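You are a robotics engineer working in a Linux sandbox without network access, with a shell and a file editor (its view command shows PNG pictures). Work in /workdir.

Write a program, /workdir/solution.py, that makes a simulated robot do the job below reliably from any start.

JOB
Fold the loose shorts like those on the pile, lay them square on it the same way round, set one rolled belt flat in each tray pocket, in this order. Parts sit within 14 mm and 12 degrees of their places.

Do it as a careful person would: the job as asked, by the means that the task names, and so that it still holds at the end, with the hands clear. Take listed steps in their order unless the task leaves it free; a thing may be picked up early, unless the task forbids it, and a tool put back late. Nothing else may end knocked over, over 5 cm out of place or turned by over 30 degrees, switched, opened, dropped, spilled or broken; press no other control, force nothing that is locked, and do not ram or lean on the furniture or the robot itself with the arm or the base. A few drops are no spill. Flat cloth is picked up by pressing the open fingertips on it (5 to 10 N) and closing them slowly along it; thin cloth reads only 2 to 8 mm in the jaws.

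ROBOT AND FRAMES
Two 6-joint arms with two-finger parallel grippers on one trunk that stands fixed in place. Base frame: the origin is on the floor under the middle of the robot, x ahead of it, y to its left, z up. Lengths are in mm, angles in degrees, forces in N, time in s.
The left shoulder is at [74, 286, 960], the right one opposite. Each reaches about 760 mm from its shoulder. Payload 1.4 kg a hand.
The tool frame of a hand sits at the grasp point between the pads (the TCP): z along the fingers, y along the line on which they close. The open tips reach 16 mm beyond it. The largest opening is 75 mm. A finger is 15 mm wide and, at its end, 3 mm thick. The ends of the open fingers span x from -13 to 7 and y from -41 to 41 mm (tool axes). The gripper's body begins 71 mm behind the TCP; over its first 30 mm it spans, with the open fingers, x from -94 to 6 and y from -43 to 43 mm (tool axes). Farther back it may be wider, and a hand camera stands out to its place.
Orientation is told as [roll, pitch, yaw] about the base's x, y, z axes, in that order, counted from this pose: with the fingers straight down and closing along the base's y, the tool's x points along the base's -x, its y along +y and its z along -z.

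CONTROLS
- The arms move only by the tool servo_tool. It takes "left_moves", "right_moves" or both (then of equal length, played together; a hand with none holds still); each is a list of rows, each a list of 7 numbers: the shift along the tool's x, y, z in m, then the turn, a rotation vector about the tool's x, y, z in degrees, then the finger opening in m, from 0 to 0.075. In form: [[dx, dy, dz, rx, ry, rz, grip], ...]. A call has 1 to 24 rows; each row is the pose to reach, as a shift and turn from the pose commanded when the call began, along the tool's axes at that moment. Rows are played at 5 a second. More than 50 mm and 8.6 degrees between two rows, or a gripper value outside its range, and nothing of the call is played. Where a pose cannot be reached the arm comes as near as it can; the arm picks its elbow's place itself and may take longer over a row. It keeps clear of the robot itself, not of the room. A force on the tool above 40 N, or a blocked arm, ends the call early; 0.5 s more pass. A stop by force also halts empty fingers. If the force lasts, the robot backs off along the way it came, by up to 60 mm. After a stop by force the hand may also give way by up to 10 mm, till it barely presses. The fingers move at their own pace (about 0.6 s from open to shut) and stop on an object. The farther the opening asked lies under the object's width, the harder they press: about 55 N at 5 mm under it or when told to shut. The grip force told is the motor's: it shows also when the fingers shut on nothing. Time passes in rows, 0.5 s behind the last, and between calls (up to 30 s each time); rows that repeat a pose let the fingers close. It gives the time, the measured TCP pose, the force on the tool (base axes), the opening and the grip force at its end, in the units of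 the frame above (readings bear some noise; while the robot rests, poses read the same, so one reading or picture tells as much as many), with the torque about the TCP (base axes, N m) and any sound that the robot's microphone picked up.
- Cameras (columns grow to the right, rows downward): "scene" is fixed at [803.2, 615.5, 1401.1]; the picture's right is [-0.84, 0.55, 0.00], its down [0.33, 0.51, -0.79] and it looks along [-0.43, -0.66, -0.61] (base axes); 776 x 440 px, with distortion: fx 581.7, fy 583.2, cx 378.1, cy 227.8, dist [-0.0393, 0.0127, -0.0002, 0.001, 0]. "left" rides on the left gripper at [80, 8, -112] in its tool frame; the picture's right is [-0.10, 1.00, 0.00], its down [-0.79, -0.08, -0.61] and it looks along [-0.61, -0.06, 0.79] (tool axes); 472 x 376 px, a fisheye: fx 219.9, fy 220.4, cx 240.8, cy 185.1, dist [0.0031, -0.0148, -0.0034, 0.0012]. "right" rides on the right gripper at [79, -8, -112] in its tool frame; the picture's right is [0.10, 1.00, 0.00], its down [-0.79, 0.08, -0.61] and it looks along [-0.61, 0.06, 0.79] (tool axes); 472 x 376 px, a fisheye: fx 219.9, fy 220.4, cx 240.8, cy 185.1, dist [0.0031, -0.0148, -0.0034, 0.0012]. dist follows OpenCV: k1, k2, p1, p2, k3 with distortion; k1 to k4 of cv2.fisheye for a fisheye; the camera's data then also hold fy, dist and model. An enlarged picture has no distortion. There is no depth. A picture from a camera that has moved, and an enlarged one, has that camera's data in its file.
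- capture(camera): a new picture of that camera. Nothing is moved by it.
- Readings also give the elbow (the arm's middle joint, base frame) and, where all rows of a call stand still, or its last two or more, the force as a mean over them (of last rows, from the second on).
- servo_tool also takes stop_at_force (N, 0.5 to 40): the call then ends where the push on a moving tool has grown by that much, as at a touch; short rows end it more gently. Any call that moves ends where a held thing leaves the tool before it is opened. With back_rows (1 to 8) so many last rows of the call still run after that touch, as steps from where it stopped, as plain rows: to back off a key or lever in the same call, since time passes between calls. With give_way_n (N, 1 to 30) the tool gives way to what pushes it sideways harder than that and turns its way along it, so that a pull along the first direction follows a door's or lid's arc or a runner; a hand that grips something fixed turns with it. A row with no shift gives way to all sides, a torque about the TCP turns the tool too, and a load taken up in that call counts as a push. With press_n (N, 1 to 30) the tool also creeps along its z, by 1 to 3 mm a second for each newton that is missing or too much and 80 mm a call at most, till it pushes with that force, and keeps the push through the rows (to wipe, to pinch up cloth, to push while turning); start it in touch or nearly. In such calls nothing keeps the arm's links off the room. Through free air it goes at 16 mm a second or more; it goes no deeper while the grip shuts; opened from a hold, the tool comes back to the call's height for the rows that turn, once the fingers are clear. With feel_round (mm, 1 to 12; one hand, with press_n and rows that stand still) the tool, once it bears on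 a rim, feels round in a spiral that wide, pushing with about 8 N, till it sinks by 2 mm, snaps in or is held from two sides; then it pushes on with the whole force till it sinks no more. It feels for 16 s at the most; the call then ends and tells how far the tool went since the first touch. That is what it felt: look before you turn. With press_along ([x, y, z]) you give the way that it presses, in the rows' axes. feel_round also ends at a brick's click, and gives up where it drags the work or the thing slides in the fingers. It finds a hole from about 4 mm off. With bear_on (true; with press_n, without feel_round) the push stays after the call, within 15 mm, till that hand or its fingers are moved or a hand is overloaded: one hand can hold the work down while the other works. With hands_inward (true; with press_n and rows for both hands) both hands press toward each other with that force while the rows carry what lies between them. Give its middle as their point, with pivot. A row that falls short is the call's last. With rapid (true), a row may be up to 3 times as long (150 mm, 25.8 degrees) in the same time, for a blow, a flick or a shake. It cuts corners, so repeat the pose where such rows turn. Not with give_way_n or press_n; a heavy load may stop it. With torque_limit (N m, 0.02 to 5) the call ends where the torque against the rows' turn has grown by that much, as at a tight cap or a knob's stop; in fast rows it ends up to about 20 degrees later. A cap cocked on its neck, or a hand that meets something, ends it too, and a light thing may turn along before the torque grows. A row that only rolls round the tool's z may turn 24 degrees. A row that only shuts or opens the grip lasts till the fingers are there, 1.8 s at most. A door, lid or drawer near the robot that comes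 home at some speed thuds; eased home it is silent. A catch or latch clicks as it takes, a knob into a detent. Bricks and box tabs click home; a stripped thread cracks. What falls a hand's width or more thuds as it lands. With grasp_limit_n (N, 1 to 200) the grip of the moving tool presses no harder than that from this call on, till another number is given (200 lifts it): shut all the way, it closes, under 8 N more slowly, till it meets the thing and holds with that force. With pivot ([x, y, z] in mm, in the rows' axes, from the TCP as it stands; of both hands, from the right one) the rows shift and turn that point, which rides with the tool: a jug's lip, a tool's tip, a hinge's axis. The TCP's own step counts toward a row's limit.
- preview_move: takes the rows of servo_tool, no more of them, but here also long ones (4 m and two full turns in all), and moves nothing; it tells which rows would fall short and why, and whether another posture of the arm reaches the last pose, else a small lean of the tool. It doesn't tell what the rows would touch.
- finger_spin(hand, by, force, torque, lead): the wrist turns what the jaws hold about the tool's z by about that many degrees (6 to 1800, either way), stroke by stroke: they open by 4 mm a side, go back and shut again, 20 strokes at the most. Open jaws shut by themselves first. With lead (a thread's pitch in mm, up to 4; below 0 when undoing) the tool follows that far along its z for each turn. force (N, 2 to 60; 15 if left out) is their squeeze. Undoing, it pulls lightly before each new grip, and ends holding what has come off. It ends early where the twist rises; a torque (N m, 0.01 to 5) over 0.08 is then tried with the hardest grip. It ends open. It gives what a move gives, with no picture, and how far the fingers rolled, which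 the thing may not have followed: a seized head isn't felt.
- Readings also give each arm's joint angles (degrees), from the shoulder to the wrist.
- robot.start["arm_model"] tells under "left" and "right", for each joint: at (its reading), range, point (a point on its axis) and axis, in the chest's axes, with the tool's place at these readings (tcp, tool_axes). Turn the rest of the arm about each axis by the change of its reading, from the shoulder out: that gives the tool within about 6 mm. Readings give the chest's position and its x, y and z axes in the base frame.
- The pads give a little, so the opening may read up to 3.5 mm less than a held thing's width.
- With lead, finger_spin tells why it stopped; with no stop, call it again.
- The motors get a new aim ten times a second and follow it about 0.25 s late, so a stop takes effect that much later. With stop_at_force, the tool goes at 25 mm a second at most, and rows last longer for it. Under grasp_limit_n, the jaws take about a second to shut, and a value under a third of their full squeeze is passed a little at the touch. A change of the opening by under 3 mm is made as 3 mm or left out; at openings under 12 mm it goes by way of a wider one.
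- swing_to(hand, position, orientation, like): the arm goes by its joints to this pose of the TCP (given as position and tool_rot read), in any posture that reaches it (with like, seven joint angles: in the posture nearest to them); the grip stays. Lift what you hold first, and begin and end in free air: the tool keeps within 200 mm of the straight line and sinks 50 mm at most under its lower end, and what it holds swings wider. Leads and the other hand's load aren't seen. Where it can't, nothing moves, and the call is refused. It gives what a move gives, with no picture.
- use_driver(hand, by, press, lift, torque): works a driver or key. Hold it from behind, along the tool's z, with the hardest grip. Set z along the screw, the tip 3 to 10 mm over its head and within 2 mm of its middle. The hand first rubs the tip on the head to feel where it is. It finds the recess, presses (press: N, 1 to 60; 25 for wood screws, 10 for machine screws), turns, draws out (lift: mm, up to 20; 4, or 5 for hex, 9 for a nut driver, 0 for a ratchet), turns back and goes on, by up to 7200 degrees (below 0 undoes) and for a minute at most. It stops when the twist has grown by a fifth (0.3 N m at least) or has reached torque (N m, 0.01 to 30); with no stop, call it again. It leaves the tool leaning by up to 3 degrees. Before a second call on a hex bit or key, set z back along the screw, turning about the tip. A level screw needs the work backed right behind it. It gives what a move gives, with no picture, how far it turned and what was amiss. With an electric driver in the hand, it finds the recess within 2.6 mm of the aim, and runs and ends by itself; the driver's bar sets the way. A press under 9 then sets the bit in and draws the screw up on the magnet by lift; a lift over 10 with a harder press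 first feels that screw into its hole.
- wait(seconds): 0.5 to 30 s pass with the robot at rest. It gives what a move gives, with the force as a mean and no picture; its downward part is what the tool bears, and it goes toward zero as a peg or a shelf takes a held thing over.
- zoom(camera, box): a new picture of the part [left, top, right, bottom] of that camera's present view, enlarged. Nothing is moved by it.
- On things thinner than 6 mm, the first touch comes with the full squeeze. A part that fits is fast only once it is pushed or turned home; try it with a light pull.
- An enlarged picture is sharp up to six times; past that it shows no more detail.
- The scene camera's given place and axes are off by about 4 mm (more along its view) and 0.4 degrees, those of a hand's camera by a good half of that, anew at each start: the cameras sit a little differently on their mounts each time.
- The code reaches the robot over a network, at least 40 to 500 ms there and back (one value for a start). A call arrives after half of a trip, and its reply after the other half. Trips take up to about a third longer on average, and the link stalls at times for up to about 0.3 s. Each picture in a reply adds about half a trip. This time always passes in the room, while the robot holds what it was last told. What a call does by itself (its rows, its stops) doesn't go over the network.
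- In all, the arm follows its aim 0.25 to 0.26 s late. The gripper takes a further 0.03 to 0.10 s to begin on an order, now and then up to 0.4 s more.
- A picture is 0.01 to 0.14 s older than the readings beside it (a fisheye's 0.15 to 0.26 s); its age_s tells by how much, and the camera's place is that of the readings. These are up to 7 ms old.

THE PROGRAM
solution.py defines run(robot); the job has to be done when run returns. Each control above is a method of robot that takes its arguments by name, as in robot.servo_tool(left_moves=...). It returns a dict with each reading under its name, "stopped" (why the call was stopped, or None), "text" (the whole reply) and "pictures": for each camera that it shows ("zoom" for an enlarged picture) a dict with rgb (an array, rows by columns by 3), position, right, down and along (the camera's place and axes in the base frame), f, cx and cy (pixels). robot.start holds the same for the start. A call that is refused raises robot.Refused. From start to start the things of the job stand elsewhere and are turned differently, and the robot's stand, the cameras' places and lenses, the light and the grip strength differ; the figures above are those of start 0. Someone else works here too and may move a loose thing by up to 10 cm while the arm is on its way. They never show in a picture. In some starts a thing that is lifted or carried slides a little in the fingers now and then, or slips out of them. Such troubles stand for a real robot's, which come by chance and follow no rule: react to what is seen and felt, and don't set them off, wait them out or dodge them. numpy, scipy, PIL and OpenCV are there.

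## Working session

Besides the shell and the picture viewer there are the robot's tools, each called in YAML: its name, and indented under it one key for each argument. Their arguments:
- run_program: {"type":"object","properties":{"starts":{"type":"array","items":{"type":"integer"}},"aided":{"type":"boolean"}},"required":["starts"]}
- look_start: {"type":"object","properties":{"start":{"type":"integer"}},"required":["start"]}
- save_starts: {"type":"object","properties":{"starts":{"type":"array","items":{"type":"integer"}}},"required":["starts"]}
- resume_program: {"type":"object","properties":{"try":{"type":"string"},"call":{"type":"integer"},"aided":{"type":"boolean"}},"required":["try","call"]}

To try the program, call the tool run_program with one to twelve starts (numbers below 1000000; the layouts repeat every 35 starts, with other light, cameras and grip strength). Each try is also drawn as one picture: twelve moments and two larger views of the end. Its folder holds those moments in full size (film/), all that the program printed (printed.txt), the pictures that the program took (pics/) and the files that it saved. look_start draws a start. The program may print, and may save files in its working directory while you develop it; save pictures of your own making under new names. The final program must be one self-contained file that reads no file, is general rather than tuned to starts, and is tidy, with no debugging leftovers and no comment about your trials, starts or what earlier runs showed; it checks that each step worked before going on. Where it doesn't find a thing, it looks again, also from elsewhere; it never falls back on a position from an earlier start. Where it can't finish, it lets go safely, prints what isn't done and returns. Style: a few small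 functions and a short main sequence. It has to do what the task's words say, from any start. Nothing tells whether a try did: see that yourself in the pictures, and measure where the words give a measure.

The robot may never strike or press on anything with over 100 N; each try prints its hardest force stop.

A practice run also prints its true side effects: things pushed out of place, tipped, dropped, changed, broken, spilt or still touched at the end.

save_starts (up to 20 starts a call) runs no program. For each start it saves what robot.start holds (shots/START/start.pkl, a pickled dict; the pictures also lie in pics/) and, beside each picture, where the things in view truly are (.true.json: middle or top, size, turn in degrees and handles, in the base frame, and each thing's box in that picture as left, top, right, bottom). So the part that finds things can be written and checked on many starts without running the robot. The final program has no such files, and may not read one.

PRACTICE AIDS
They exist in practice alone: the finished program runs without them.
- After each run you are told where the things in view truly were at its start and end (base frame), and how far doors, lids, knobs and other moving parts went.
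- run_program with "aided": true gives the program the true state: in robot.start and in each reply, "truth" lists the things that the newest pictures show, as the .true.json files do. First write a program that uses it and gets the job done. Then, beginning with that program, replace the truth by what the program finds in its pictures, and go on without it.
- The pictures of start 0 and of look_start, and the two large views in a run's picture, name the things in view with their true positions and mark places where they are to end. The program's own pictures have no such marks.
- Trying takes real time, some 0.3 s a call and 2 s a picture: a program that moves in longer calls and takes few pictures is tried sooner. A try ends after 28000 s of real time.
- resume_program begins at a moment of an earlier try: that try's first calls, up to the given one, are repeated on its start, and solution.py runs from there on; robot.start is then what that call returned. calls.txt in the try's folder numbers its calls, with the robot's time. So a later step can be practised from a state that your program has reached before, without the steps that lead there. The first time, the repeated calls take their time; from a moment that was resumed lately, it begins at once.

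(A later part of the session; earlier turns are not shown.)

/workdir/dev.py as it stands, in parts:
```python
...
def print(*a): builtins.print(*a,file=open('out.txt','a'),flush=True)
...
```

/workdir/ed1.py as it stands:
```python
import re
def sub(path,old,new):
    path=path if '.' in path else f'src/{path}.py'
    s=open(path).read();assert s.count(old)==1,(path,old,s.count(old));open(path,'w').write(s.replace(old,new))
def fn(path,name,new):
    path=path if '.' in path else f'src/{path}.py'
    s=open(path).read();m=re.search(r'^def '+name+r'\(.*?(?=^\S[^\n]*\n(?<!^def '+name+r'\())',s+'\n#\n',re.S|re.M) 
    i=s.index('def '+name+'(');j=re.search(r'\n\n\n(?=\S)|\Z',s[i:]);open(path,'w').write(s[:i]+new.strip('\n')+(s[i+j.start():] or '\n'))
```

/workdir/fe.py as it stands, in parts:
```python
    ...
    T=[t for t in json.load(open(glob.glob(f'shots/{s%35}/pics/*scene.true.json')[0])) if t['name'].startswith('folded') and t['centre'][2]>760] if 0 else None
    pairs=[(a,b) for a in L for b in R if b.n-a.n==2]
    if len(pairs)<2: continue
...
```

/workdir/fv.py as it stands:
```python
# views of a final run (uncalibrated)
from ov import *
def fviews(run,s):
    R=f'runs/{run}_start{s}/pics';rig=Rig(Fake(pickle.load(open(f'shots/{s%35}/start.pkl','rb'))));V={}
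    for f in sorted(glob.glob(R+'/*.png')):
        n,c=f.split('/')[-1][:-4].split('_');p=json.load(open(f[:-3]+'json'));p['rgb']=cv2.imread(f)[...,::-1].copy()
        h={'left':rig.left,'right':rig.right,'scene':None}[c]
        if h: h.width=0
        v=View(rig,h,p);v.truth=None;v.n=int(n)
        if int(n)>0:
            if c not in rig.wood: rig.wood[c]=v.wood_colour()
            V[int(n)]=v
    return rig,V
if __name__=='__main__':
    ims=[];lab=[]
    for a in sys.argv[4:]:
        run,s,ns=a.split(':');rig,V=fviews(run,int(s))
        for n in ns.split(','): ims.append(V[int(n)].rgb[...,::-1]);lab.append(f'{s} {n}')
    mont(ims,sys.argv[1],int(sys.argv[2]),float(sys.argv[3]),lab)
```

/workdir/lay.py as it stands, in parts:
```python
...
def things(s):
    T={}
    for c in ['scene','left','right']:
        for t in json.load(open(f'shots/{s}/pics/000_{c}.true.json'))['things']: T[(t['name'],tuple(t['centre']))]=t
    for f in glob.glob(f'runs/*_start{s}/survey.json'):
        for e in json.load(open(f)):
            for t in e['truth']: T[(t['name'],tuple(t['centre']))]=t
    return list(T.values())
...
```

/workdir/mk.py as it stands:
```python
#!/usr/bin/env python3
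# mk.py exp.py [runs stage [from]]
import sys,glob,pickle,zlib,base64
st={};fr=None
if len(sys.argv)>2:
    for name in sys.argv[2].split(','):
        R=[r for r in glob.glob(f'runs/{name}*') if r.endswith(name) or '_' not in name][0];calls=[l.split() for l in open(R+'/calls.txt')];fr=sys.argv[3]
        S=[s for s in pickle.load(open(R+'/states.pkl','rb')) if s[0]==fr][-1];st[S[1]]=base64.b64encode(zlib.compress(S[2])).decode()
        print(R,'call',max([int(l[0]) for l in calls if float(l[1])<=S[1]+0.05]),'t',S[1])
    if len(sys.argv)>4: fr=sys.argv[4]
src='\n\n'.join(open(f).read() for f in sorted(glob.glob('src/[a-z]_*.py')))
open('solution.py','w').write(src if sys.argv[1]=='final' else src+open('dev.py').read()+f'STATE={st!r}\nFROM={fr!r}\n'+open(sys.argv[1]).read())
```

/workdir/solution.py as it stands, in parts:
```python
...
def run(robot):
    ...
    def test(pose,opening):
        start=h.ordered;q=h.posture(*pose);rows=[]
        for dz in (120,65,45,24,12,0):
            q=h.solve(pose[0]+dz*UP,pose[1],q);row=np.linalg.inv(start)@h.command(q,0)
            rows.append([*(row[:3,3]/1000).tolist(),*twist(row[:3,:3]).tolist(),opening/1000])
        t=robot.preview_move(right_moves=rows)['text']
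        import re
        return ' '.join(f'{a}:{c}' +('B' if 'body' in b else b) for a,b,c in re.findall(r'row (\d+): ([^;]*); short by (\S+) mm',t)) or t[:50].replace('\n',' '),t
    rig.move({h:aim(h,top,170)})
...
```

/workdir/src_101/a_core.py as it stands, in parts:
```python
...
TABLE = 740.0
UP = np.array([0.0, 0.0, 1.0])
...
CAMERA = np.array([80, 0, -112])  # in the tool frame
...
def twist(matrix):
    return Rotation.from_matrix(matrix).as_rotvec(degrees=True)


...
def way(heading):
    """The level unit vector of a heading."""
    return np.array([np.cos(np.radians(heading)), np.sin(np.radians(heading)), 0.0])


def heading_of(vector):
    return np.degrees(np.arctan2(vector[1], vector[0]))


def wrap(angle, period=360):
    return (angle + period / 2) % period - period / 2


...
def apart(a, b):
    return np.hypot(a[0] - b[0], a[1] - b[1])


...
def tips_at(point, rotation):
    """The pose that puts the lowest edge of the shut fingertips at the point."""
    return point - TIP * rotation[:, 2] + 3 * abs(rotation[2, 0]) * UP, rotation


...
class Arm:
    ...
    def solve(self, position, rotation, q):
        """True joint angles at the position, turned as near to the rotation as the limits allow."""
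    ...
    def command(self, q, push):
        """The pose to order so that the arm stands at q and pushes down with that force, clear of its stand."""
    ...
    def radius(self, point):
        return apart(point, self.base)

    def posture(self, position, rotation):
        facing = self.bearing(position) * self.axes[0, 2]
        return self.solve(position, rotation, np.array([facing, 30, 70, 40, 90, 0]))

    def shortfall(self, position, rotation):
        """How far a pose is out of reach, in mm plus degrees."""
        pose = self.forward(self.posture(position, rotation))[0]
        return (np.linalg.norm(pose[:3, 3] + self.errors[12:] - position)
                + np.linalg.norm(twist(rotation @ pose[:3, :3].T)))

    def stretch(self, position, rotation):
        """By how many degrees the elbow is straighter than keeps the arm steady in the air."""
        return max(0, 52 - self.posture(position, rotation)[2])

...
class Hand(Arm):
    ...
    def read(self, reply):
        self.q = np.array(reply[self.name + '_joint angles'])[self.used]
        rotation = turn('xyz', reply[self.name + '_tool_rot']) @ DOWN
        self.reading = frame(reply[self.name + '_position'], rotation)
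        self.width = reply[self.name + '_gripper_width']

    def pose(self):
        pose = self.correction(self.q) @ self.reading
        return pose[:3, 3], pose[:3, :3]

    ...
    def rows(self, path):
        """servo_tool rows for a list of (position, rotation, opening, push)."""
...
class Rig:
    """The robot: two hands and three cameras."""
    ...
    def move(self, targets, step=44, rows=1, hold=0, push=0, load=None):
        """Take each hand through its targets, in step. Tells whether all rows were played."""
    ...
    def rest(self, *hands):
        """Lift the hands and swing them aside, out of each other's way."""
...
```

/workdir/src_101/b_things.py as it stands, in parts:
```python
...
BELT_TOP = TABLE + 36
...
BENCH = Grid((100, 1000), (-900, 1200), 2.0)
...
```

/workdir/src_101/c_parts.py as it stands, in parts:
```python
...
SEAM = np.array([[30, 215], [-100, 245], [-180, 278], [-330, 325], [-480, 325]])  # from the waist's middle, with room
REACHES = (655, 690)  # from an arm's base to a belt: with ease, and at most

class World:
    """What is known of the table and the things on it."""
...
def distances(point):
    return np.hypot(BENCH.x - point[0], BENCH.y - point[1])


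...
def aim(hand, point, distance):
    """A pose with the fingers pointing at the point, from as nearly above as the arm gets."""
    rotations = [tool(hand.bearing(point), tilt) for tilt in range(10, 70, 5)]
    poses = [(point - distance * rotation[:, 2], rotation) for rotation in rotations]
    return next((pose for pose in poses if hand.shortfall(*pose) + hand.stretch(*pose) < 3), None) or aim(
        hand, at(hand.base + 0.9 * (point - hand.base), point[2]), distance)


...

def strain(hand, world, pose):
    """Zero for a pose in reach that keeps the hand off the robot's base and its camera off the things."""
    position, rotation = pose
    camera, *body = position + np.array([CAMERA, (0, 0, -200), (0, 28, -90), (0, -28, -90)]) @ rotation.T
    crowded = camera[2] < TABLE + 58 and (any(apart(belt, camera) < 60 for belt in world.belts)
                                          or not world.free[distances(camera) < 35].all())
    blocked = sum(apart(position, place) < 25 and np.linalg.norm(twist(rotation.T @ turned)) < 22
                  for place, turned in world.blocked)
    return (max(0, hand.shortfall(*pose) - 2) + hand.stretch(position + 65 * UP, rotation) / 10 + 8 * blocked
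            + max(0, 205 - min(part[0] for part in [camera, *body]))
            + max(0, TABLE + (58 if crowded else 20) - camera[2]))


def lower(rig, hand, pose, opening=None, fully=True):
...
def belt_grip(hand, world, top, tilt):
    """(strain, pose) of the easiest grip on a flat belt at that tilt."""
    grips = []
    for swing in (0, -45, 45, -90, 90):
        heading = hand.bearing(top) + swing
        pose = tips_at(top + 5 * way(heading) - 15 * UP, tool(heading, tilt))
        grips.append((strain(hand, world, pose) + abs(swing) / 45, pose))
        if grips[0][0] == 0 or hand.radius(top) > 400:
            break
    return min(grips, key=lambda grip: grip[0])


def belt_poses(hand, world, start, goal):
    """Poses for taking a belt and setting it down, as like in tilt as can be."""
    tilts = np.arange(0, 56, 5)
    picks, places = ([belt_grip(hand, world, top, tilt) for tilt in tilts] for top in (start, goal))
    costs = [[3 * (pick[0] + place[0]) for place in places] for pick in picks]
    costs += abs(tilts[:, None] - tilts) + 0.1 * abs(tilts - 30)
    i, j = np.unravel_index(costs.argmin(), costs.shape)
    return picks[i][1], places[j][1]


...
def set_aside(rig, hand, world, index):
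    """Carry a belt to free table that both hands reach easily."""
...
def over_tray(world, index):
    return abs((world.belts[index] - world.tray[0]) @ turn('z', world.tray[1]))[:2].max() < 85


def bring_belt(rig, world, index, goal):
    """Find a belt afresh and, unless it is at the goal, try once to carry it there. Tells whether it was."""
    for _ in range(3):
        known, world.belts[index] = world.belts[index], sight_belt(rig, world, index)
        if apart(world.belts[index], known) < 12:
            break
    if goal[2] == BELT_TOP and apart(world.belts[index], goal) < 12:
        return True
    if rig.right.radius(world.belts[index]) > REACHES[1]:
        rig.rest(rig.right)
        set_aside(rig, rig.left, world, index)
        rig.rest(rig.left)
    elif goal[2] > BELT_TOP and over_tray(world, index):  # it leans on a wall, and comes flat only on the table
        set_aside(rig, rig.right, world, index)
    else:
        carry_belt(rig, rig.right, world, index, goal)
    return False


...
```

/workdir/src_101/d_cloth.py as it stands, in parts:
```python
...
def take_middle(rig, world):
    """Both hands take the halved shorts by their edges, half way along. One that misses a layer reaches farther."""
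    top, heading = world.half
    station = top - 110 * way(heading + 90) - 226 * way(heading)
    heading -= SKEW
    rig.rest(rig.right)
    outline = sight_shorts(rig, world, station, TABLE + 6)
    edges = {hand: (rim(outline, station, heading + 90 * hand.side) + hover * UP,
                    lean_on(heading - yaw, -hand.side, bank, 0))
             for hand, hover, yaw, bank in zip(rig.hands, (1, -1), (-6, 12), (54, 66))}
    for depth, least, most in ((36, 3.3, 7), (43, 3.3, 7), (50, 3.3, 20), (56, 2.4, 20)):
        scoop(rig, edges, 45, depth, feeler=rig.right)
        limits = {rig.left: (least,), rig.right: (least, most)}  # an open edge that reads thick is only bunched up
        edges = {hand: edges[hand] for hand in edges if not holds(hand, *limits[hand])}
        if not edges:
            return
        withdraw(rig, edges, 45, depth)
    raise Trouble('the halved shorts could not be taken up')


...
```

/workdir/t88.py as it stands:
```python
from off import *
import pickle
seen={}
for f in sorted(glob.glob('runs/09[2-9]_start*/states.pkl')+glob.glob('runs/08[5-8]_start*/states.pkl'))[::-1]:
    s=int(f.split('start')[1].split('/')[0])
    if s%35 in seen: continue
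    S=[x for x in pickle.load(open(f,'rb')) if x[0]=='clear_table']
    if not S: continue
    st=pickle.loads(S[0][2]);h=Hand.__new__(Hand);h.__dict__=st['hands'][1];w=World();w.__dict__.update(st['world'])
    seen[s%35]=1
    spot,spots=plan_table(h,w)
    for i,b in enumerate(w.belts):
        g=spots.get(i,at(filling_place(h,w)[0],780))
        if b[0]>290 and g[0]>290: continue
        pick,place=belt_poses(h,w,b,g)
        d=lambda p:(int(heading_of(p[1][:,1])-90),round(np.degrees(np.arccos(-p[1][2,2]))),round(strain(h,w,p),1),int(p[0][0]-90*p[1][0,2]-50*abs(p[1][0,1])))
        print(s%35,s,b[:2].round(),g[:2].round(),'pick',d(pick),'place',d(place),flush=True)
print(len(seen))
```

run_program:
  starts: [263,88]
  aided: true

```text
start 263: the program ran to its end; ended at 16 s after 47 calls; force stops 0; side effects: none; picture: runs/102_start263/film.png
truly, at the start (base frame, mm): blue work shorts middle [365.0, 428.0, 773.0], its own corners (two of the hem, then the upper outer ends) [[317.0, 436.0, 741.0], [335.0, 323.0, 741.0], [444.0, 320.0, 747.0], [458.0, 445.0, 742.0]], the middle of its top edge [399.0, 359.0, 741.0], 18% lying open; orange tray middle [554.0, -72.0, 751.0], turned 17.0 degrees; rolled belt middle [393.0, -68.0, 758.0], turned -9.0 degrees; rolled belt middle [310.0, -4.0, 758.0], turned 97.0 degrees; rolled belt middle [228.0, -153.0, 758.0], turned 10.0 degrees; rolled belt middle [465.0, 175.0, 758.0], turned -117.0 degrees; looped wire rope middle [230.0, -565.0, 759.0], turned -90.0 degrees; rope rest middle [230.0, -550.0, 747.0], turned -90.0 degrees; clip body middle [305.0, -264.0, 759.0], turned -97.0 degrees; clip body middle [220.0, -260.0, 759.0], turned -86.0 degrees; clip body middle [390.0,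 -268.0, 759.0], turned -81.0 degrees; lot tag middle [465.0, -260.0, 759.0], turned -82.0 degrees; leaflet middle [639.0, -550.0, 873.0], turned -90.0 degrees
truly, at the end (base frame, mm): blue work shorts middle [365.0, 428.0, 773.0], its own corners (two of the hem, then the upper outer ends) [[317.0, 436.0, 741.0], [335.0, 323.0, 741.0], [444.0, 320.0, 747.0], [458.0, 445.0, 742.0]], the middle of its top edge [399.0, 359.0, 741.0], 18% lying open; orange tray middle [554.0, -72.0, 751.0], turned 17.0 degrees; rolled belt middle [393.0, -68.0, 758.0], turned -9.0 degrees; rolled belt middle [310.0, -4.0, 758.0], turned 97.0 degrees; rolled belt middle [228.0, -153.0, 758.0], turned 10.0 degrees; rolled belt middle [465.0, 175.0, 758.0], turned -117.0 degrees; clip body middle [220.0, -260.0, 759.0], turned -86.0 degrees; clip body middle [305.0, -264.0, 759.0], turned -97.0 degrees; clip body middle [390.0, -268.0, 759.0], turned -81.0 degrees; lot tag middle [465.0, -260.0, 759.0], turned -82.0 degrees; looped wire rope middle [230.0, -565.0, 759.0], turned -90.0 degrees; folded work shorts middle [412.0, 791.0, 764.0], turned -67.0 degrees; rope rest middle [230.0, -550.0, 747.0], turned -90.0 degrees; folded work shorts middle [402.0, 792.0, 748.0], turned -70.0 degrees

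start 88: the program ran to its end; ended at 29 s after 47 calls; force stops 0; side effects: none; picture: runs/102_start88/film.png
truly, at the start (base frame, mm): blue work shorts middle [365.0, 428.0, 773.0], its own corners (two of the hem, then the upper outer ends) [[317.0, 436.0, 741.0], [335.0, 323.0, 741.0], [444.0, 320.0, 747.0], [458.0, 445.0, 742.0]], the middle of its top edge [399.0, 359.0, 741.0], 18% lying open; orange tray middle [554.0, -72.0, 751.0], turned 17.0 degrees; rolled belt middle [393.0, -68.0, 758.0], turned -9.0 degrees; rolled belt middle [310.0, -4.0, 758.0], turned 97.0 degrees; rolled belt middle [228.0, -153.0, 758.0], turned 10.0 degrees; rolled belt middle [465.0, 175.0, 758.0], turned -117.0 degrees; looped wire rope middle [230.0, -565.0, 759.0], turned -90.0 degrees; rope rest middle [230.0, -550.0, 747.0], turned -90.0 degrees; clip body middle [305.0, -264.0, 759.0], turned -97.0 degrees; clip body middle [220.0, -260.0, 759.0], turned -86.0 degrees; clip body middle [390.0, -268.0, 759.0], turned -81.0 degrees; lot tag middle [465.0, -260.0, 759.0], turned -82.0 degrees; leaflet middle [639.0, -550.0, 873.0], turned -90.0 degrees
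truly, at the end (base frame, mm): blue work shorts middle [365.0, 428.0, 773.0], its own corners (two of the hem, then the upper outer ends) [[317.0, 436.0, 741.0], [335.0, 323.0, 741.0], [444.0, 320.0, 747.0], [458.0, 445.0, 742.0]], the middle of its top edge [399.0, 359.0, 741.0], 18% lying open; orange tray middle [554.0, -72.0, 751.0], turned 17.0 degrees; rolled belt middle [393.0, -68.0, 758.0], turned -9.0 degrees; rolled belt middle [310.0, -4.0, 758.0], turned 97.0 degrees; rolled belt middle [228.0, -153.0, 758.0], turned 10.0 degrees; rolled belt middle [465.0, 175.0, 758.0], turned -117.0 degrees; clip body middle [220.0, -260.0, 759.0], turned -86.0 degrees; clip body middle [305.0, -264.0, 759.0], turned -97.0 degrees; clip body middle [390.0, -268.0, 759.0], turned -81.0 degrees; lot tag middle [465.0, -260.0, 759.0], turned -82.0 degrees; looped wire rope middle [230.0, -565.0, 759.0], turned -90.0 degrees; folded work shorts middle [412.0, 791.0, 764.0], turned -67.0 degrees; rope rest middle [230.0, -550.0, 747.0], turned -90.0 degrees; folded work shorts middle [402.0, 792.0, 748.0], turned -70.0 degrees
```

```bash
cd /workdir; cat runs/102_start263/out.txt; diff runs/102_start263/out.txt runs/102_start88/out.txt | grep -c '^>'
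```

```text
75 40 -20 [ 41.  37. 113.  50.  90.   1.] [ 205. -170.  910.] every row is in reach
75 40 0 [ 41.  19. 134.  27.  90.   1.] [ 168. -201.  889.] every row is in reach
75 40 15 [ 42.   7. 150.   8.  90.   2.] [ 144. -221.  865.] every row is in reach
75 40 30 [ 42.  -3. 166. -13.  91.   2.] [ 127. -235.  833.] 1:8.0B
75 62 -20 [ 48.  37. 114.  49.  95. -13.] [ 213. -176.  910.] every row is in reach
75 62 0 [ 45.  19. 135.  26.  90. -17.] [ 190. -219.  889.] every row is in reach
75 62 15 [ 42.   7. 150.   9.  85. -20.] [ 176. -246.  865.] every row is in reach
75 62 30 [ 36.  -2. 164. -10.  77. -23.] [ 165. -266.  833.] every row is in reach
75 85 -20 [ 56.  34. 119.  45. 100. -28.] [ 223. -179.  910.] 6:4.0B
75 85 0 [ 49.  17. 137.  26.  90. -36.] [ 218. -228.  889.] 4:7.0B
75 85 15 [ 42.   7. 149.  13.  80. -42.] [ 216. -258.  865.] 4:12.0B
75 85 30 [ 32.   2. 159.   0.  66. -49.] [ 214. -281.  833.] 4:21.0B
right hand would fall short: row 4, 5, 6 (row 4: the arm would meet the robot's body; short by 21.0 mm and 0.0 degrees; no clear posture reaches the last pose from here; it does with the tool turned by [-10.0, 10.0, 5.0] degrees about the base axes)
narrow 4:21.0B | shut 4:21.0B
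75 85 45 [ 19.   4. 167. -13.  50. -58.] [ 213. -295.  797.] 3:12.0B
75 108 -20 [ 62.  29. 127.  38. 104. -44.] [ 233. -178.  910.] 2:13.0B
75 108 0 [ 52.  15. 140.  25.  90. -56.] [ 248. -224.  889.] 3:14.0B
75 108 15 [ 42.   8. 148.  18.  76. -65.] [ 258. -253.  865.] 4:18.0B
75 108 30 [ 29.   7. 151.  15.  61. -77.] [ 265. -275.  833.] 5:10.0B
75 108 45 [ 17.  13. 151.  17.  45. -92.] [ 269. -288.  797.] every row is in reach
75 130 -20 [ 68.  23. 138.  29. 108. -61.] [ 242. -173.  910.] 2:16.0B
75 130 0 [ 54.  12. 144.  23.  90. -76.] [ 273. -210.  889.] 3:20.0B
75 130 15 [ 42.   9. 146.  24.  75. -88.] [ 293. -234.  865.] 4:20.0B
75 130 30 [  29.   13.  143.   29.   61. -102.] [ 307. -251.  833.] 5:4.0B
75 130 45 [  20.   21.  138.   37.   50. -115.] [ 316. -262.  797.] every row is in reach
75 152 -20 [ 71.  16. 149.  18. 110. -81.] [ 248. -165.  910.] 2:13.0B
75 152 0 [ 54.   9. 149.  22.  90. -98.] [ 291. -188.  889.] 3:13.0B
75 152 15 [  42.   11.  144.   30.   76. -111.] [ 318. -202.  865.] 4:9.0B
0 85 -20 [ 56.  34. 119.  45. 100. -28.] [ 223. -179.  910.] every row is in reach
0 85 0 [ 49.  17. 137.  26.  90. -36.] [ 218. -228.  889.] every row is in reach
0 85 15 [ 42.   7. 149.  13.  80. -42.] [ 216. -258.  865.] every row is in reach
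0 85 30 [ 32.   2. 159.   0.  66. -49.] [ 214. -281.  833.] every row is in reach
every row is in reach
narrow every row is in reach | shut every row is in reach
0 85 45 [ 19.   4. 167. -13.  50. -58.] [ 213. -295.  797.] every row is in reach
0 130 -20 [ 68.  23. 138.  29. 108. -61.] [ 242. -173.  910.] 3:21.0B
0 130 0 [ 54.  12. 144.  23.  90. -76.] [ 273. -210.  889.] 4:13.0B
0 130 15 [ 42.   9. 146.  24.  75. -88.] [ 293. -234.  865.] 6:9.0B
0 130 30 [  29.   13.  143.   29.   61. -102.] [ 307. -251.  833.] every row is in reach
0 130 45 [  20.   21.  138.   37.   50. -115.] [ 316. -262.  797.] every row is in reach
14
```

```bash
cd /workdir; cat > ed10.py <<'E'
exec(open('ed1.py').read())
fn('c_parts','strain','''
def strain(hand, world, pose):
    """Zero for a pose in reach that keeps the hand off the robot's stand and its camera off the things."""
    position, rotation = pose
    camera, wrist, *body = position + np.array([CAMERA, (0, 0, -200), *GRIPPER]) @ rotation.T
    overlaps = [205 - wrist[0], min(205 - camera[0], 3 * (905 - camera[2])), *(min(180 - x, 906 - z) for x, _, z in body)]
    crowded = camera[2] < TABLE + 58 and (any(apart(belt, camera) < 60 for belt in world.belts)
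                                          or not world.free[distances(camera) < 35].all())
    blocked = sum(apart(position, place) < 25 and np.linalg.norm(twist(rotation.T @ turned)) < 22
                  for place, turned in world.blocked)
    return (max(0, hand.shortfall(*pose) - 2) + hand.stretch(position + 65 * UP, rotation) / 10 + 8 * blocked
            + max(0, *overlaps) + max(0, TABLE + (58 if crowded else 20) - camera[2]))
''')
sub('c_parts','''REACHES = (''','''GRIPPER = list(product((0, -32, -63, -94), (-58, 58), [-85]))  # the open gripper's body, in the tool frame
REACHES = (''')
sub('c_parts','tilts = np.arange(0, 56, 5)','tilts = np.arange(-20, 56, 5)')
sub('c_parts','for swing in (0, -45, 45, -90, 90):','for swing in (0, -25, 25, -45, 45, -90, 90):')
sub('d_cloth','- 226 * way(heading)','- 231 * way(heading)')
E
python3 ed10.py; python3 t88.py > v/new.txt; paste -d'\n' v/old.txt v/new.txt
cat > x17.py <<'E'
def run(robot):
    import re
    rig=Rig(robot);h=rig.right;rig.move({x:(None,None,0) for x in rig.hands});rig.rest(*rig.hands)
    w=World();w.belts=[];w.free=np.ones(BENCH.x.shape,bool)
    def test(pose,opening):
        start=h.ordered;q=h.posture(*pose);rows=[]
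        for dz in (120,65,45,24,12,0,-6):
            q=h.solve(pose[0]+dz*UP,pose[1],q);row=np.linalg.inv(start)@h.command(q,0)
            rows.append([*(row[:3,3]/1000).tolist(),*twist(row[:3,:3]).tolist(),opening/1000])
        t=robot.preview_move(right_moves=rows)['text']
        return ' '.join(f'{a}:{c}' +('B' if 'body' in b else b) for a,b,c in re.findall(r'row (\d+): ([^;]*); short by (\S+) mm',t)) or t[:12].replace('\n',' ')
    d=lambda p:(int(wrap(heading_of(p[1][:,1])-90)),round(np.degrees(np.arccos(-p[1][2,2]))*np.sign(p[1][2,0]*-1 or 1)),round(float(strain(h,w,p)),1))
    for y in (-400,-310,-230,-153,-80,0,80,150,250):
        rig.move({h:(*aim(h,np.array([280,y,776.]),200),75)},hold=2)
        for x in (210,225,250,275):
            for goal in ((460,-386,776),(640,-100,780)):
                pick,place=belt_poses(h,w,np.array([x,y,776.]),np.array(goal,float));print(x,y,goal[0],d(pick),d(place),test(pick,75))
E
./mk.py x17.py
```

```text
14 189 [260. -32.] [ 512. -290.] pick (54, 5, 0.0, 216) place (2, 5, 0.0, 505)
14 189 [260. -32.] [ 512. -290.] pick (79, 30, 0.0, 201) place (2, 30, 0.0, 462)
27 167 [281. -30.] [ 510. -418.] pick (50, 20, 0.0, 222) place (-14, 20, 0.0, 466)
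27 167 [281. -30.] [ 510. -418.] pick (50, 20, 0.0, 222) place (-14, 20, 0.0, 466)
27 167 [ 277. -119.] [ 510. -334.] pick (39, 5, 0.0, 242) place (-4, 5, 0.0, 501)
27 167 [ 277. -119.] [ 510. -334.] pick (64, 30, 0.0, 211) place (-4, 30, 0.0, 458)
22 162 [249. 150.] [ 708. -160.] pick (68, 25, np.float64(0.4), 187) place (12, 35, np.float64(3.6), 642)
22 162 [249. 150.] [ 708. -160.] pick (68, 25, np.float64(0.4), 187) place (12, 35, np.float64(3.6), 642)
18 158 [ 224. -153.] [ 460. -386.] pick (85, 30, 0.0, 170) place (-12, 30, 0.0, 402)
18 158 [ 224. -153.] [ 460. -386.] pick (40, 15, 0.0, 216) place (-12, 15, np.float64(0.7), 481)
4 179 [283.  20.] [ 514. -332.] pick (61, 30, 0.0, 215) place (-3, 30, 0.0, 463)
4 179 [283.  20.] [ 514. -332.] pick (61, 30, 0.0, 215) place (-3, 30, 0.0, 463)
34 104 [ 269. -117.] [ 512. -336.] pick (42, 5, 0.0, 232) place (-4, 5, 0.0, 504)
34 104 [ 269. -117.] [ 512. -336.] pick (67, 30, 0.0, 204) place (-4, 30, 0.0, 460)
19 89 [ 253. -313.] [601. -23.] pick (86, 40, 0.0, 199) place (27, 40, 0.0, 521)
19 89 [ 253. -313.] [601. -23.] pick (86, 40, 0.0, 199) place (27, 40, 0.0, 521)
2 72 [ 281. -269.] [ 344. -302.] pick (8, 0, 0.0, 278) place (0, 0, 0.0, 348)
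2 72 [ 281. -269.] [ 344. -302.] pick (8, 0, 0.0, 278) place (0, 0, 0.0, 348)
26 61 [275.  45.] [ 648. -186.] pick (60, 30, 0.0, 207) place (11, 30, 0.0, 591)
26 61 [275.  45.] [ 648. -186.] pick (60, 30, 0.0, 207) place (11, 30, 0.0, 591)
10 45 [ 288. -120.] [ 340. -302.] pick (39, 15, 0.0, 238) place (1, 15, 0.0, 316)
10 45 [ 288. -120.] [ 340. -302.] pick (39, 15, 0.0, 238) place (1, 15, 0.0, 316)
10 45 [ 255. -298.] [ 606. -134.] pick (-86, 30, 0.0, 202) place (17, 30, 0.0, 545)
10 45 [ 255. -298.] [ 606. -134.] pick (-86, 30, 0.0, 202) place (17, 30, 0.0, 545)
35
35
```

run_program:
  starts: [263]
  aided: true

```text
start 263: the program ran to its end; ended at 64 s after 85 calls; force stops 0; side effects: none; picture: runs/103_start263/film.png
truly, at the start (base frame, mm): blue work shorts middle [365.0, 428.0, 773.0], its own corners (two of the hem, then the upper outer ends) [[317.0, 436.0, 741.0], [335.0, 323.0, 741.0], [444.0, 320.0, 747.0], [458.0, 445.0, 742.0]], the middle of its top edge [399.0, 359.0, 741.0], 18% lying open; orange tray middle [554.0, -72.0, 751.0], turned 17.0 degrees; rolled belt middle [393.0, -68.0, 758.0], turned -9.0 degrees; rolled belt middle [310.0, -4.0, 758.0], turned 97.0 degrees; rolled belt middle [228.0, -153.0, 758.0], turned 10.0 degrees; rolled belt middle [465.0, 175.0, 758.0], turned -117.0 degrees; looped wire rope middle [230.0, -565.0, 759.0], turned -90.0 degrees; rope rest middle [230.0, -550.0, 747.0], turned -90.0 degrees; clip body middle [305.0, -264.0, 759.0], turned -97.0 degrees; clip body middle [220.0, -260.0, 759.0], turned -86.0 degrees; clip body middle [390.0, -268.0, 759.0], turned -81.0 degrees; lot tag middle [465.0, -260.0, 759.0], turned -82.0 degrees; leaflet middle [639.0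, -550.0, 873.0], turned -90.0 degrees
truly, at the end (base frame, mm): blue work shorts middle [365.0, 428.0, 773.0], its own corners (two of the hem, then the upper outer ends) [[317.0, 436.0, 741.0], [335.0, 323.0, 741.0], [444.0, 320.0, 747.0], [458.0, 445.0, 742.0]], the middle of its top edge [399.0, 359.0, 741.0], 18% lying open; orange tray middle [554.0, -72.0, 751.0], turned 17.0 degrees; rolled belt middle [393.0, -68.0, 758.0], turned -9.0 degrees; rolled belt middle [310.0, -4.0, 758.0], turned 97.0 degrees; rolled belt middle [228.0, -153.0, 758.0], turned 10.0 degrees; rolled belt middle [465.0, 175.0, 758.0], turned -117.0 degrees; folded work shorts middle [412.0, 791.0, 764.0], turned -67.0 degrees; folded work shorts middle [402.0, 792.0, 748.0], turned -70.0 degrees
```

```bash
cd /workdir; cat runs/103_start263/out.txt
```

```text
210 -400 460 (-33, -15, 0.0) (-12, -15, 0.8) every row is
210 -400 640 (-123, 45, 11.0) (19, 45, 0.0) 4:11.0B
225 -400 460 (-31, -15, 0.0) (-12, -15, 0.8) every row is
225 -400 640 (-121, 40, 5.3) (19, 40, 0.0) 7:8.0B
250 -400 460 (-72, 30, 0.0) (-12, 30, 0.0) every row is
250 -400 640 (-117, 40, 0.0) (19, 40, 0.0) every row is
275 -400 460 (-24, 0, 0.0) (-12, 0, 0.0) every row is
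275 -400 640 (-69, 40, 0.0) (19, 40, 0.0) every row is
210 -310 460 (-3, -15, 0.0) (-12, -15, 0.8) every row is
210 -310 640 (-3, -15, 0.0) (19, 30, 2.5) every row is
225 -310 460 (-3, -15, 0.0) (-12, -15, 0.8) every row is
225 -310 640 (-93, 35, 12.8) (19, 35, 0.9) 5:6.0B
250 -310 460 (-93, 30, 0.0) (-12, 30, 0.0) every row is
250 -310 640 (86, 40, 0.1) (19, 40, 0.0) every row is
275 -310 460 (-2, -5, 0.0) (-12, -5, 0.0) every row is
275 -310 640 (-92, 40, 0.0) (19, 40, 0.0) every row is
210 -230 460 (25, -15, 0.0) (-12, -15, 0.8) every row is
210 -230 640 (25, -15, 0.0) (19, 30, 2.5) every row is
225 -230 460 (22, -15, 0.0) (-12, -15, 0.8) every row is
225 -230 640 (112, 40, 6.2) (19, 40, 0.0) 6:3.0B
250 -230 460 (65, 15, 0.0) (-12, 15, 0.0) every row is
250 -230 640 (110, 40, 0.0) (19, 40, 0.0) every row is
275 -230 460 (63, 30, 0.0) (-12, 30, 0.0) every row is
275 -230 640 (63, 40, 0.0) (19, 40, 0.0) every row is
210 -153 460 (44, -15, 0.0) (-12, -15, 0.8) every row is
210 -153 640 (134, 40, 5.3) (19, 40, 0.0) 5:11.0B
225 -153 460 (41, -15, 0.0) (-12, -15, 0.8) every row is
225 -153 640 (131, 45, 1.6) (19, 45, 0.0) every row is
250 -153 460 (82, 30, 0.0) (-12, 30, 0.0) every row is
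250 -153 640 (82, 40, 0.0) (19, 40, 0.0) every row is
275 -153 460 (59, 30, 0.0) (-12, 30, 0.0) every row is
275 -153 640 (79, 40, 0.0) (19, 40, 0.0) every row is
210 -80 460 (55, -15, 0.4) (-12, -15, 0.8) every row is
210 -80 640 (145, 50, 2.3) (19, 50, 0.0) every row is
225 -80 460 (53, -15, 0.0) (-12, -15, 0.8) every row is
225 -80 640 (143, 40, 0.0) (19, 40, 0.0) every row is
250 -80 460 (74, 30, 0.0) (-12, 30, 0.0) every row is
250 -80 640 (94, 40, 0.0) (19, 40, 0.0) every row is
275 -80 460 (70, 30, 0.0) (-12, 30, 0.0) every row is
275 -80 640 (70, 40, 0.0) (19, 40, 0.0) every row is
210 0 460 (153, 45, 0.0) (-12, 45, 0.0) every row is
210 0 640 (153, 45, 0.0) (19, 45, 0.0) every row is
225 0 460 (61, -15, 0.0) (-12, -15, 0.8) every row is
225 0 640 (151, 40, 0.0) (19, 40, 0.0) every row is
250 0 460 (82, 30, 0.0) (-12, 30, 0.0) every row is
250 0 640 (82, 40, 0.0) (19, 40, 0.0) every row is
275 0 460 (54, 20, 0.0) (-12, 20, 0.0) every row is
275 0 640 (79, 40, 0.0) (19, 40, 0.0) every row is
210 80 460 (68, -15, 13.3) (-12, -15, 0.8) 3:6.0B
210 80 640 (68, -15, 13.3) (19, 30, 2.5) 3:6.0B
225 80 460 (66, -15, 0.9) (-12, -15, 0.8) every row is
225 80 640 (66, -10, 1.4) (19, 30, 2.5) every row is
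250 80 460 (63, 10, 0.0) (-12, 10, 0.0) every row is
250 80 640 (63, 10, 0.0) (19, 30, 2.5) every row is
275 80 460 (60, 30, 0.0) (-12, 30, 0.0) every row is
275 80 640 (60, 40, 0.0) (19, 40, 0.0) every row is
210 150 460 (71, -5, 25.1) (-12, -5, 0.0) 2:5.0B
210 150 640 (71, 5, 26.9) (19, 30, 2.5) 3:21.0B
225 150 460 (69, 0, 10.2) (-12, 0, 0.0) every row is
225 150 640 (69, 5, 11.9) (19, 30, 2.5) 4:7.0B
250 150 460 (67, 20, 0.0) (-12, 20, 0.0) every row is
250 150 640 (67, 20, 0.0) (19, 30, 2.5) every row is
275 150 460 (64, 30, 0.0) (-12, 30, 0.0) every row is
275 150 640 (64, 40, 0.0) (19, 40, 0.0) every row is
210 250 460 (74, 20, 36.2) (-12, 20, 0.0) 2:13.0B
210 250 640 (74, 30, 37.9) (19, 30, 2.5) 2:15.0B
225 250 460 (73, 20, 21.5) (-12, 20, 0.0) 3:4.0B
225 250 640 (73, 30, 23.6) (19, 30, 2.5) 4:23.0B
250 250 460 (70, 30, 0.1) (-12, 30, 0.0) every row is
250 250 640 (70, 30, 0.1) (19, 30, 2.5) every row is
275 250 460 (68, 35, 0.0) (-12, 35, 0.0) every row is
275 250 640 (68, 40, 0.0) (19, 40, 0.0) every row is
```

```bash
cd /workdir; cat > ed11.py <<'E'
exec(open('ed1.py').read())
sub('c_parts','for swing in (0, -25, 25, -45, 45, -90, 90):','for swing in (0, -45, 45, -90, 90):')
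sub('c_parts','tips_at(top + 5 * way(heading) - 15 * UP','tips_at(top + min(5, 0.27 * tilt - 2) * way(heading) - 15 * UP')
sub('c_parts','''    elif goal[2] > BELT_TOP and over_tray(world, index):  # it leans on a wall, and comes flat only on the table
        set_aside(rig, rig.right, world, index)
''','''    elif goal[2] > BELT_TOP and over_tray(world, index):  # it leans on a wall, and comes flat only on the table
        set_aside(rig, rig.right, world, index)
    elif world.belts[index][0] < 240 and rig.right.radius(goal) > 430:  # by the stand, no grip suits a far goal
        set_aside(rig, rig.right, world, index)
''')
sub('c_parts','''    overlaps = [205 - wrist[0], min(205 - camera[0], 3 * (905 - camera[2])), *(min(180 - x, 906 - z) for x, _, z in body)]
''','''    overlaps = [205 - wrist[0], min(205 - camera[0], 3 * (905 - camera[2]))]
    overlaps += [min(180 - x, 906 - z) for x, _, z in body]
''')
E
python3 ed11.py; python3 t88.py > v/new.txt; diff v/old.txt v/new.txt; sed -i 's/if b.n-a.n==2\]/if 2<=b.n-a.n<=3]/' fe.py; python3 fe.py 101 264,250,252,278; ls runs/101_start264/pics | tr '\n' ' '
```

```text
1,5c1,5
< 14 189 [260. -32.] [ 512. -290.] pick (54, 5, 0.0, 216) place (2, 5, 0.0, 505)
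< 27 167 [281. -30.] [ 510. -418.] pick (50, 20, 0.0, 222) place (-14, 20, 0.0, 466)
< 27 167 [ 277. -119.] [ 510. -334.] pick (39, 5, 0.0, 242) place (-4, 5, 0.0, 501)
< 22 162 [249. 150.] [ 708. -160.] pick (68, 25, np.float64(0.4), 187) place (12, 35, np.float64(3.6), 642)
< 18 158 [ 224. -153.] [ 460. -386.] pick (85, 30, 0.0, 170) place (-12, 30, 0.0, 402)
---
> 14 189 [260. -32.] [ 512. -290.] pick (54, 5, 0.0, 213) place (2, 5, 0.0, 500)
> 27 167 [281. -30.] [ 510. -418.] pick (50, 20, 0.0, 221) place (-14, 20, 0.0, 465)
> 27 167 [ 277. -119.] [ 510. -334.] pick (39, 5, 0.0, 238) place (-4, 5, 0.0, 496)
> 22 162 [249. 150.] [ 708. -160.] pick (68, 25, np.float64(0.5), 187) place (12, 35, np.float64(3.6), 642)
> 18 158 [ 224. -153.] [ 460. -386.] pick (40, 15, 0.0, 207) place (-12, 15, np.float64(0.4), 470)
7c7
< 34 104 [ 269. -117.] [ 512. -336.] pick (42, 5, 0.0, 232) place (-4, 5, 0.0, 504)
---
> 34 104 [ 269. -117.] [ 512. -336.] pick (42, 0, 0.0, 234) place (-4, 0, 0.0, 506)
9c9
< 2 72 [ 281. -269.] [ 344. -302.] pick (8, 0, 0.0, 278) place (0, 0, 0.0, 348)
---
> 2 72 [ 281. -269.] [ 344. -302.] pick (8, 5, 0.0, 279) place (0, 5, 0.0, 349)
11c11
< 10 45 [ 288. -120.] [ 340. -302.] pick (39, 15, 0.0, 238) place (1, 15, 0.0, 316)
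---
> 10 45 [ 288. -120.] [ 340. -302.] pick (39, 10, 0.0, 242) place (1, 10, 0.0, 320)
264 pile [515. 627.] 10.2 [277. 307.] result [-7. -6.] -1.0 [-6. 14.]
250 pile [542. 440.] -2.0 [282. 309.] result [-12.  -5.] -3.6 [ 2. 23.]
252 pile [506. 598.] 9.7 [290. 320.] result [-3. -2.] -1.0 [ 4. 13.]
278 pile [429. 698.] 3.3 [278. 306.] result [ -3. -10.] -0.7 [ 5. 24.]
000_left.json 000_left.png 000_right.json 000_right.png 000_scene.json 000_scene.png 007_scene.json 007_scene.png 010_right.json 010_right.png 014_right.json 014_right.png 017_right.json 017_right.png 021_right.json 021_right.png 024_right.json 024_right.png 028_right.json 028_right.png 031_right.json 031_right.png 035_right.json 035_right.png 038_right.json 038_right.png 042_right.json 042_right.png 045_right.json 045_right.png 051_left.json 051_left.png 054_left.json 054_left.png 058_left.json 058_left.png 061_left.json 061_left.png 065_left.json 065_left.png 068_left.json 068_left.png 072_left.json 072_left.png 075_left.json 075_left.png 079_left.json 079_left.png 082_left.json 082_left.png 086_left.json 086_left.png 092_right.json 092_right.png 095_right.json 095_right.png 101_scene.json 101_scene.png 104_left.json 104_left.png 108_left.json 108_left.png 111_left.json 111_left.png 115_right.json 115_right.png 118_right.json 118_right.png 136_right.json 136_right.png 139_right.json 139_right.png 143_right.json 143_right.png 158_right.json 158_right.png 161_right.json 161_right.png 165_right.json 165_right.png 178_right.json 178_right.png 181_right.json 181_right.png 185_right.json 185_right.png 202_right.json 202_right.png 211_left.json 211_left.png 217_left.json 217_left.png 234_right.json 234_right.png 252_left.json 252_left.png 254_right.json 254_right.png 262_left.json 262_left.png 302_left.json 302_left.png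 305_right.json 305_right.png 358_left.json 358_left.png 363_left.json 363_left.png 368_left.json 368_left.png 373_left.json 373_left.png 387_right.json 387_right.png 391_right.json 391_right.png 397_right.json 397_right.png 401_right.json 401_right.png 413_left.json 413_left.png 419_left.json 419_left.png 424_right.json 424_right.png 427_right.json 427_right.png 443_right.json 443_right.png 446_right.json 446_right.png 449_right.json 449_right.png 452_right.json 452_right.png 468_right.json 468_right.png 471_right.json 471_right.png 474_right.json 474_right.png 490_right.json 490_right.png 494_right.json 494_right.png 497_right.json 497_right.png 511_right.json 511_right.png 514_right.json 514_right.png 517_right.json 517_right.png 531_right.json 531_right.png 534_right.json 534_right.png 537_right.json 537_right.png 
```

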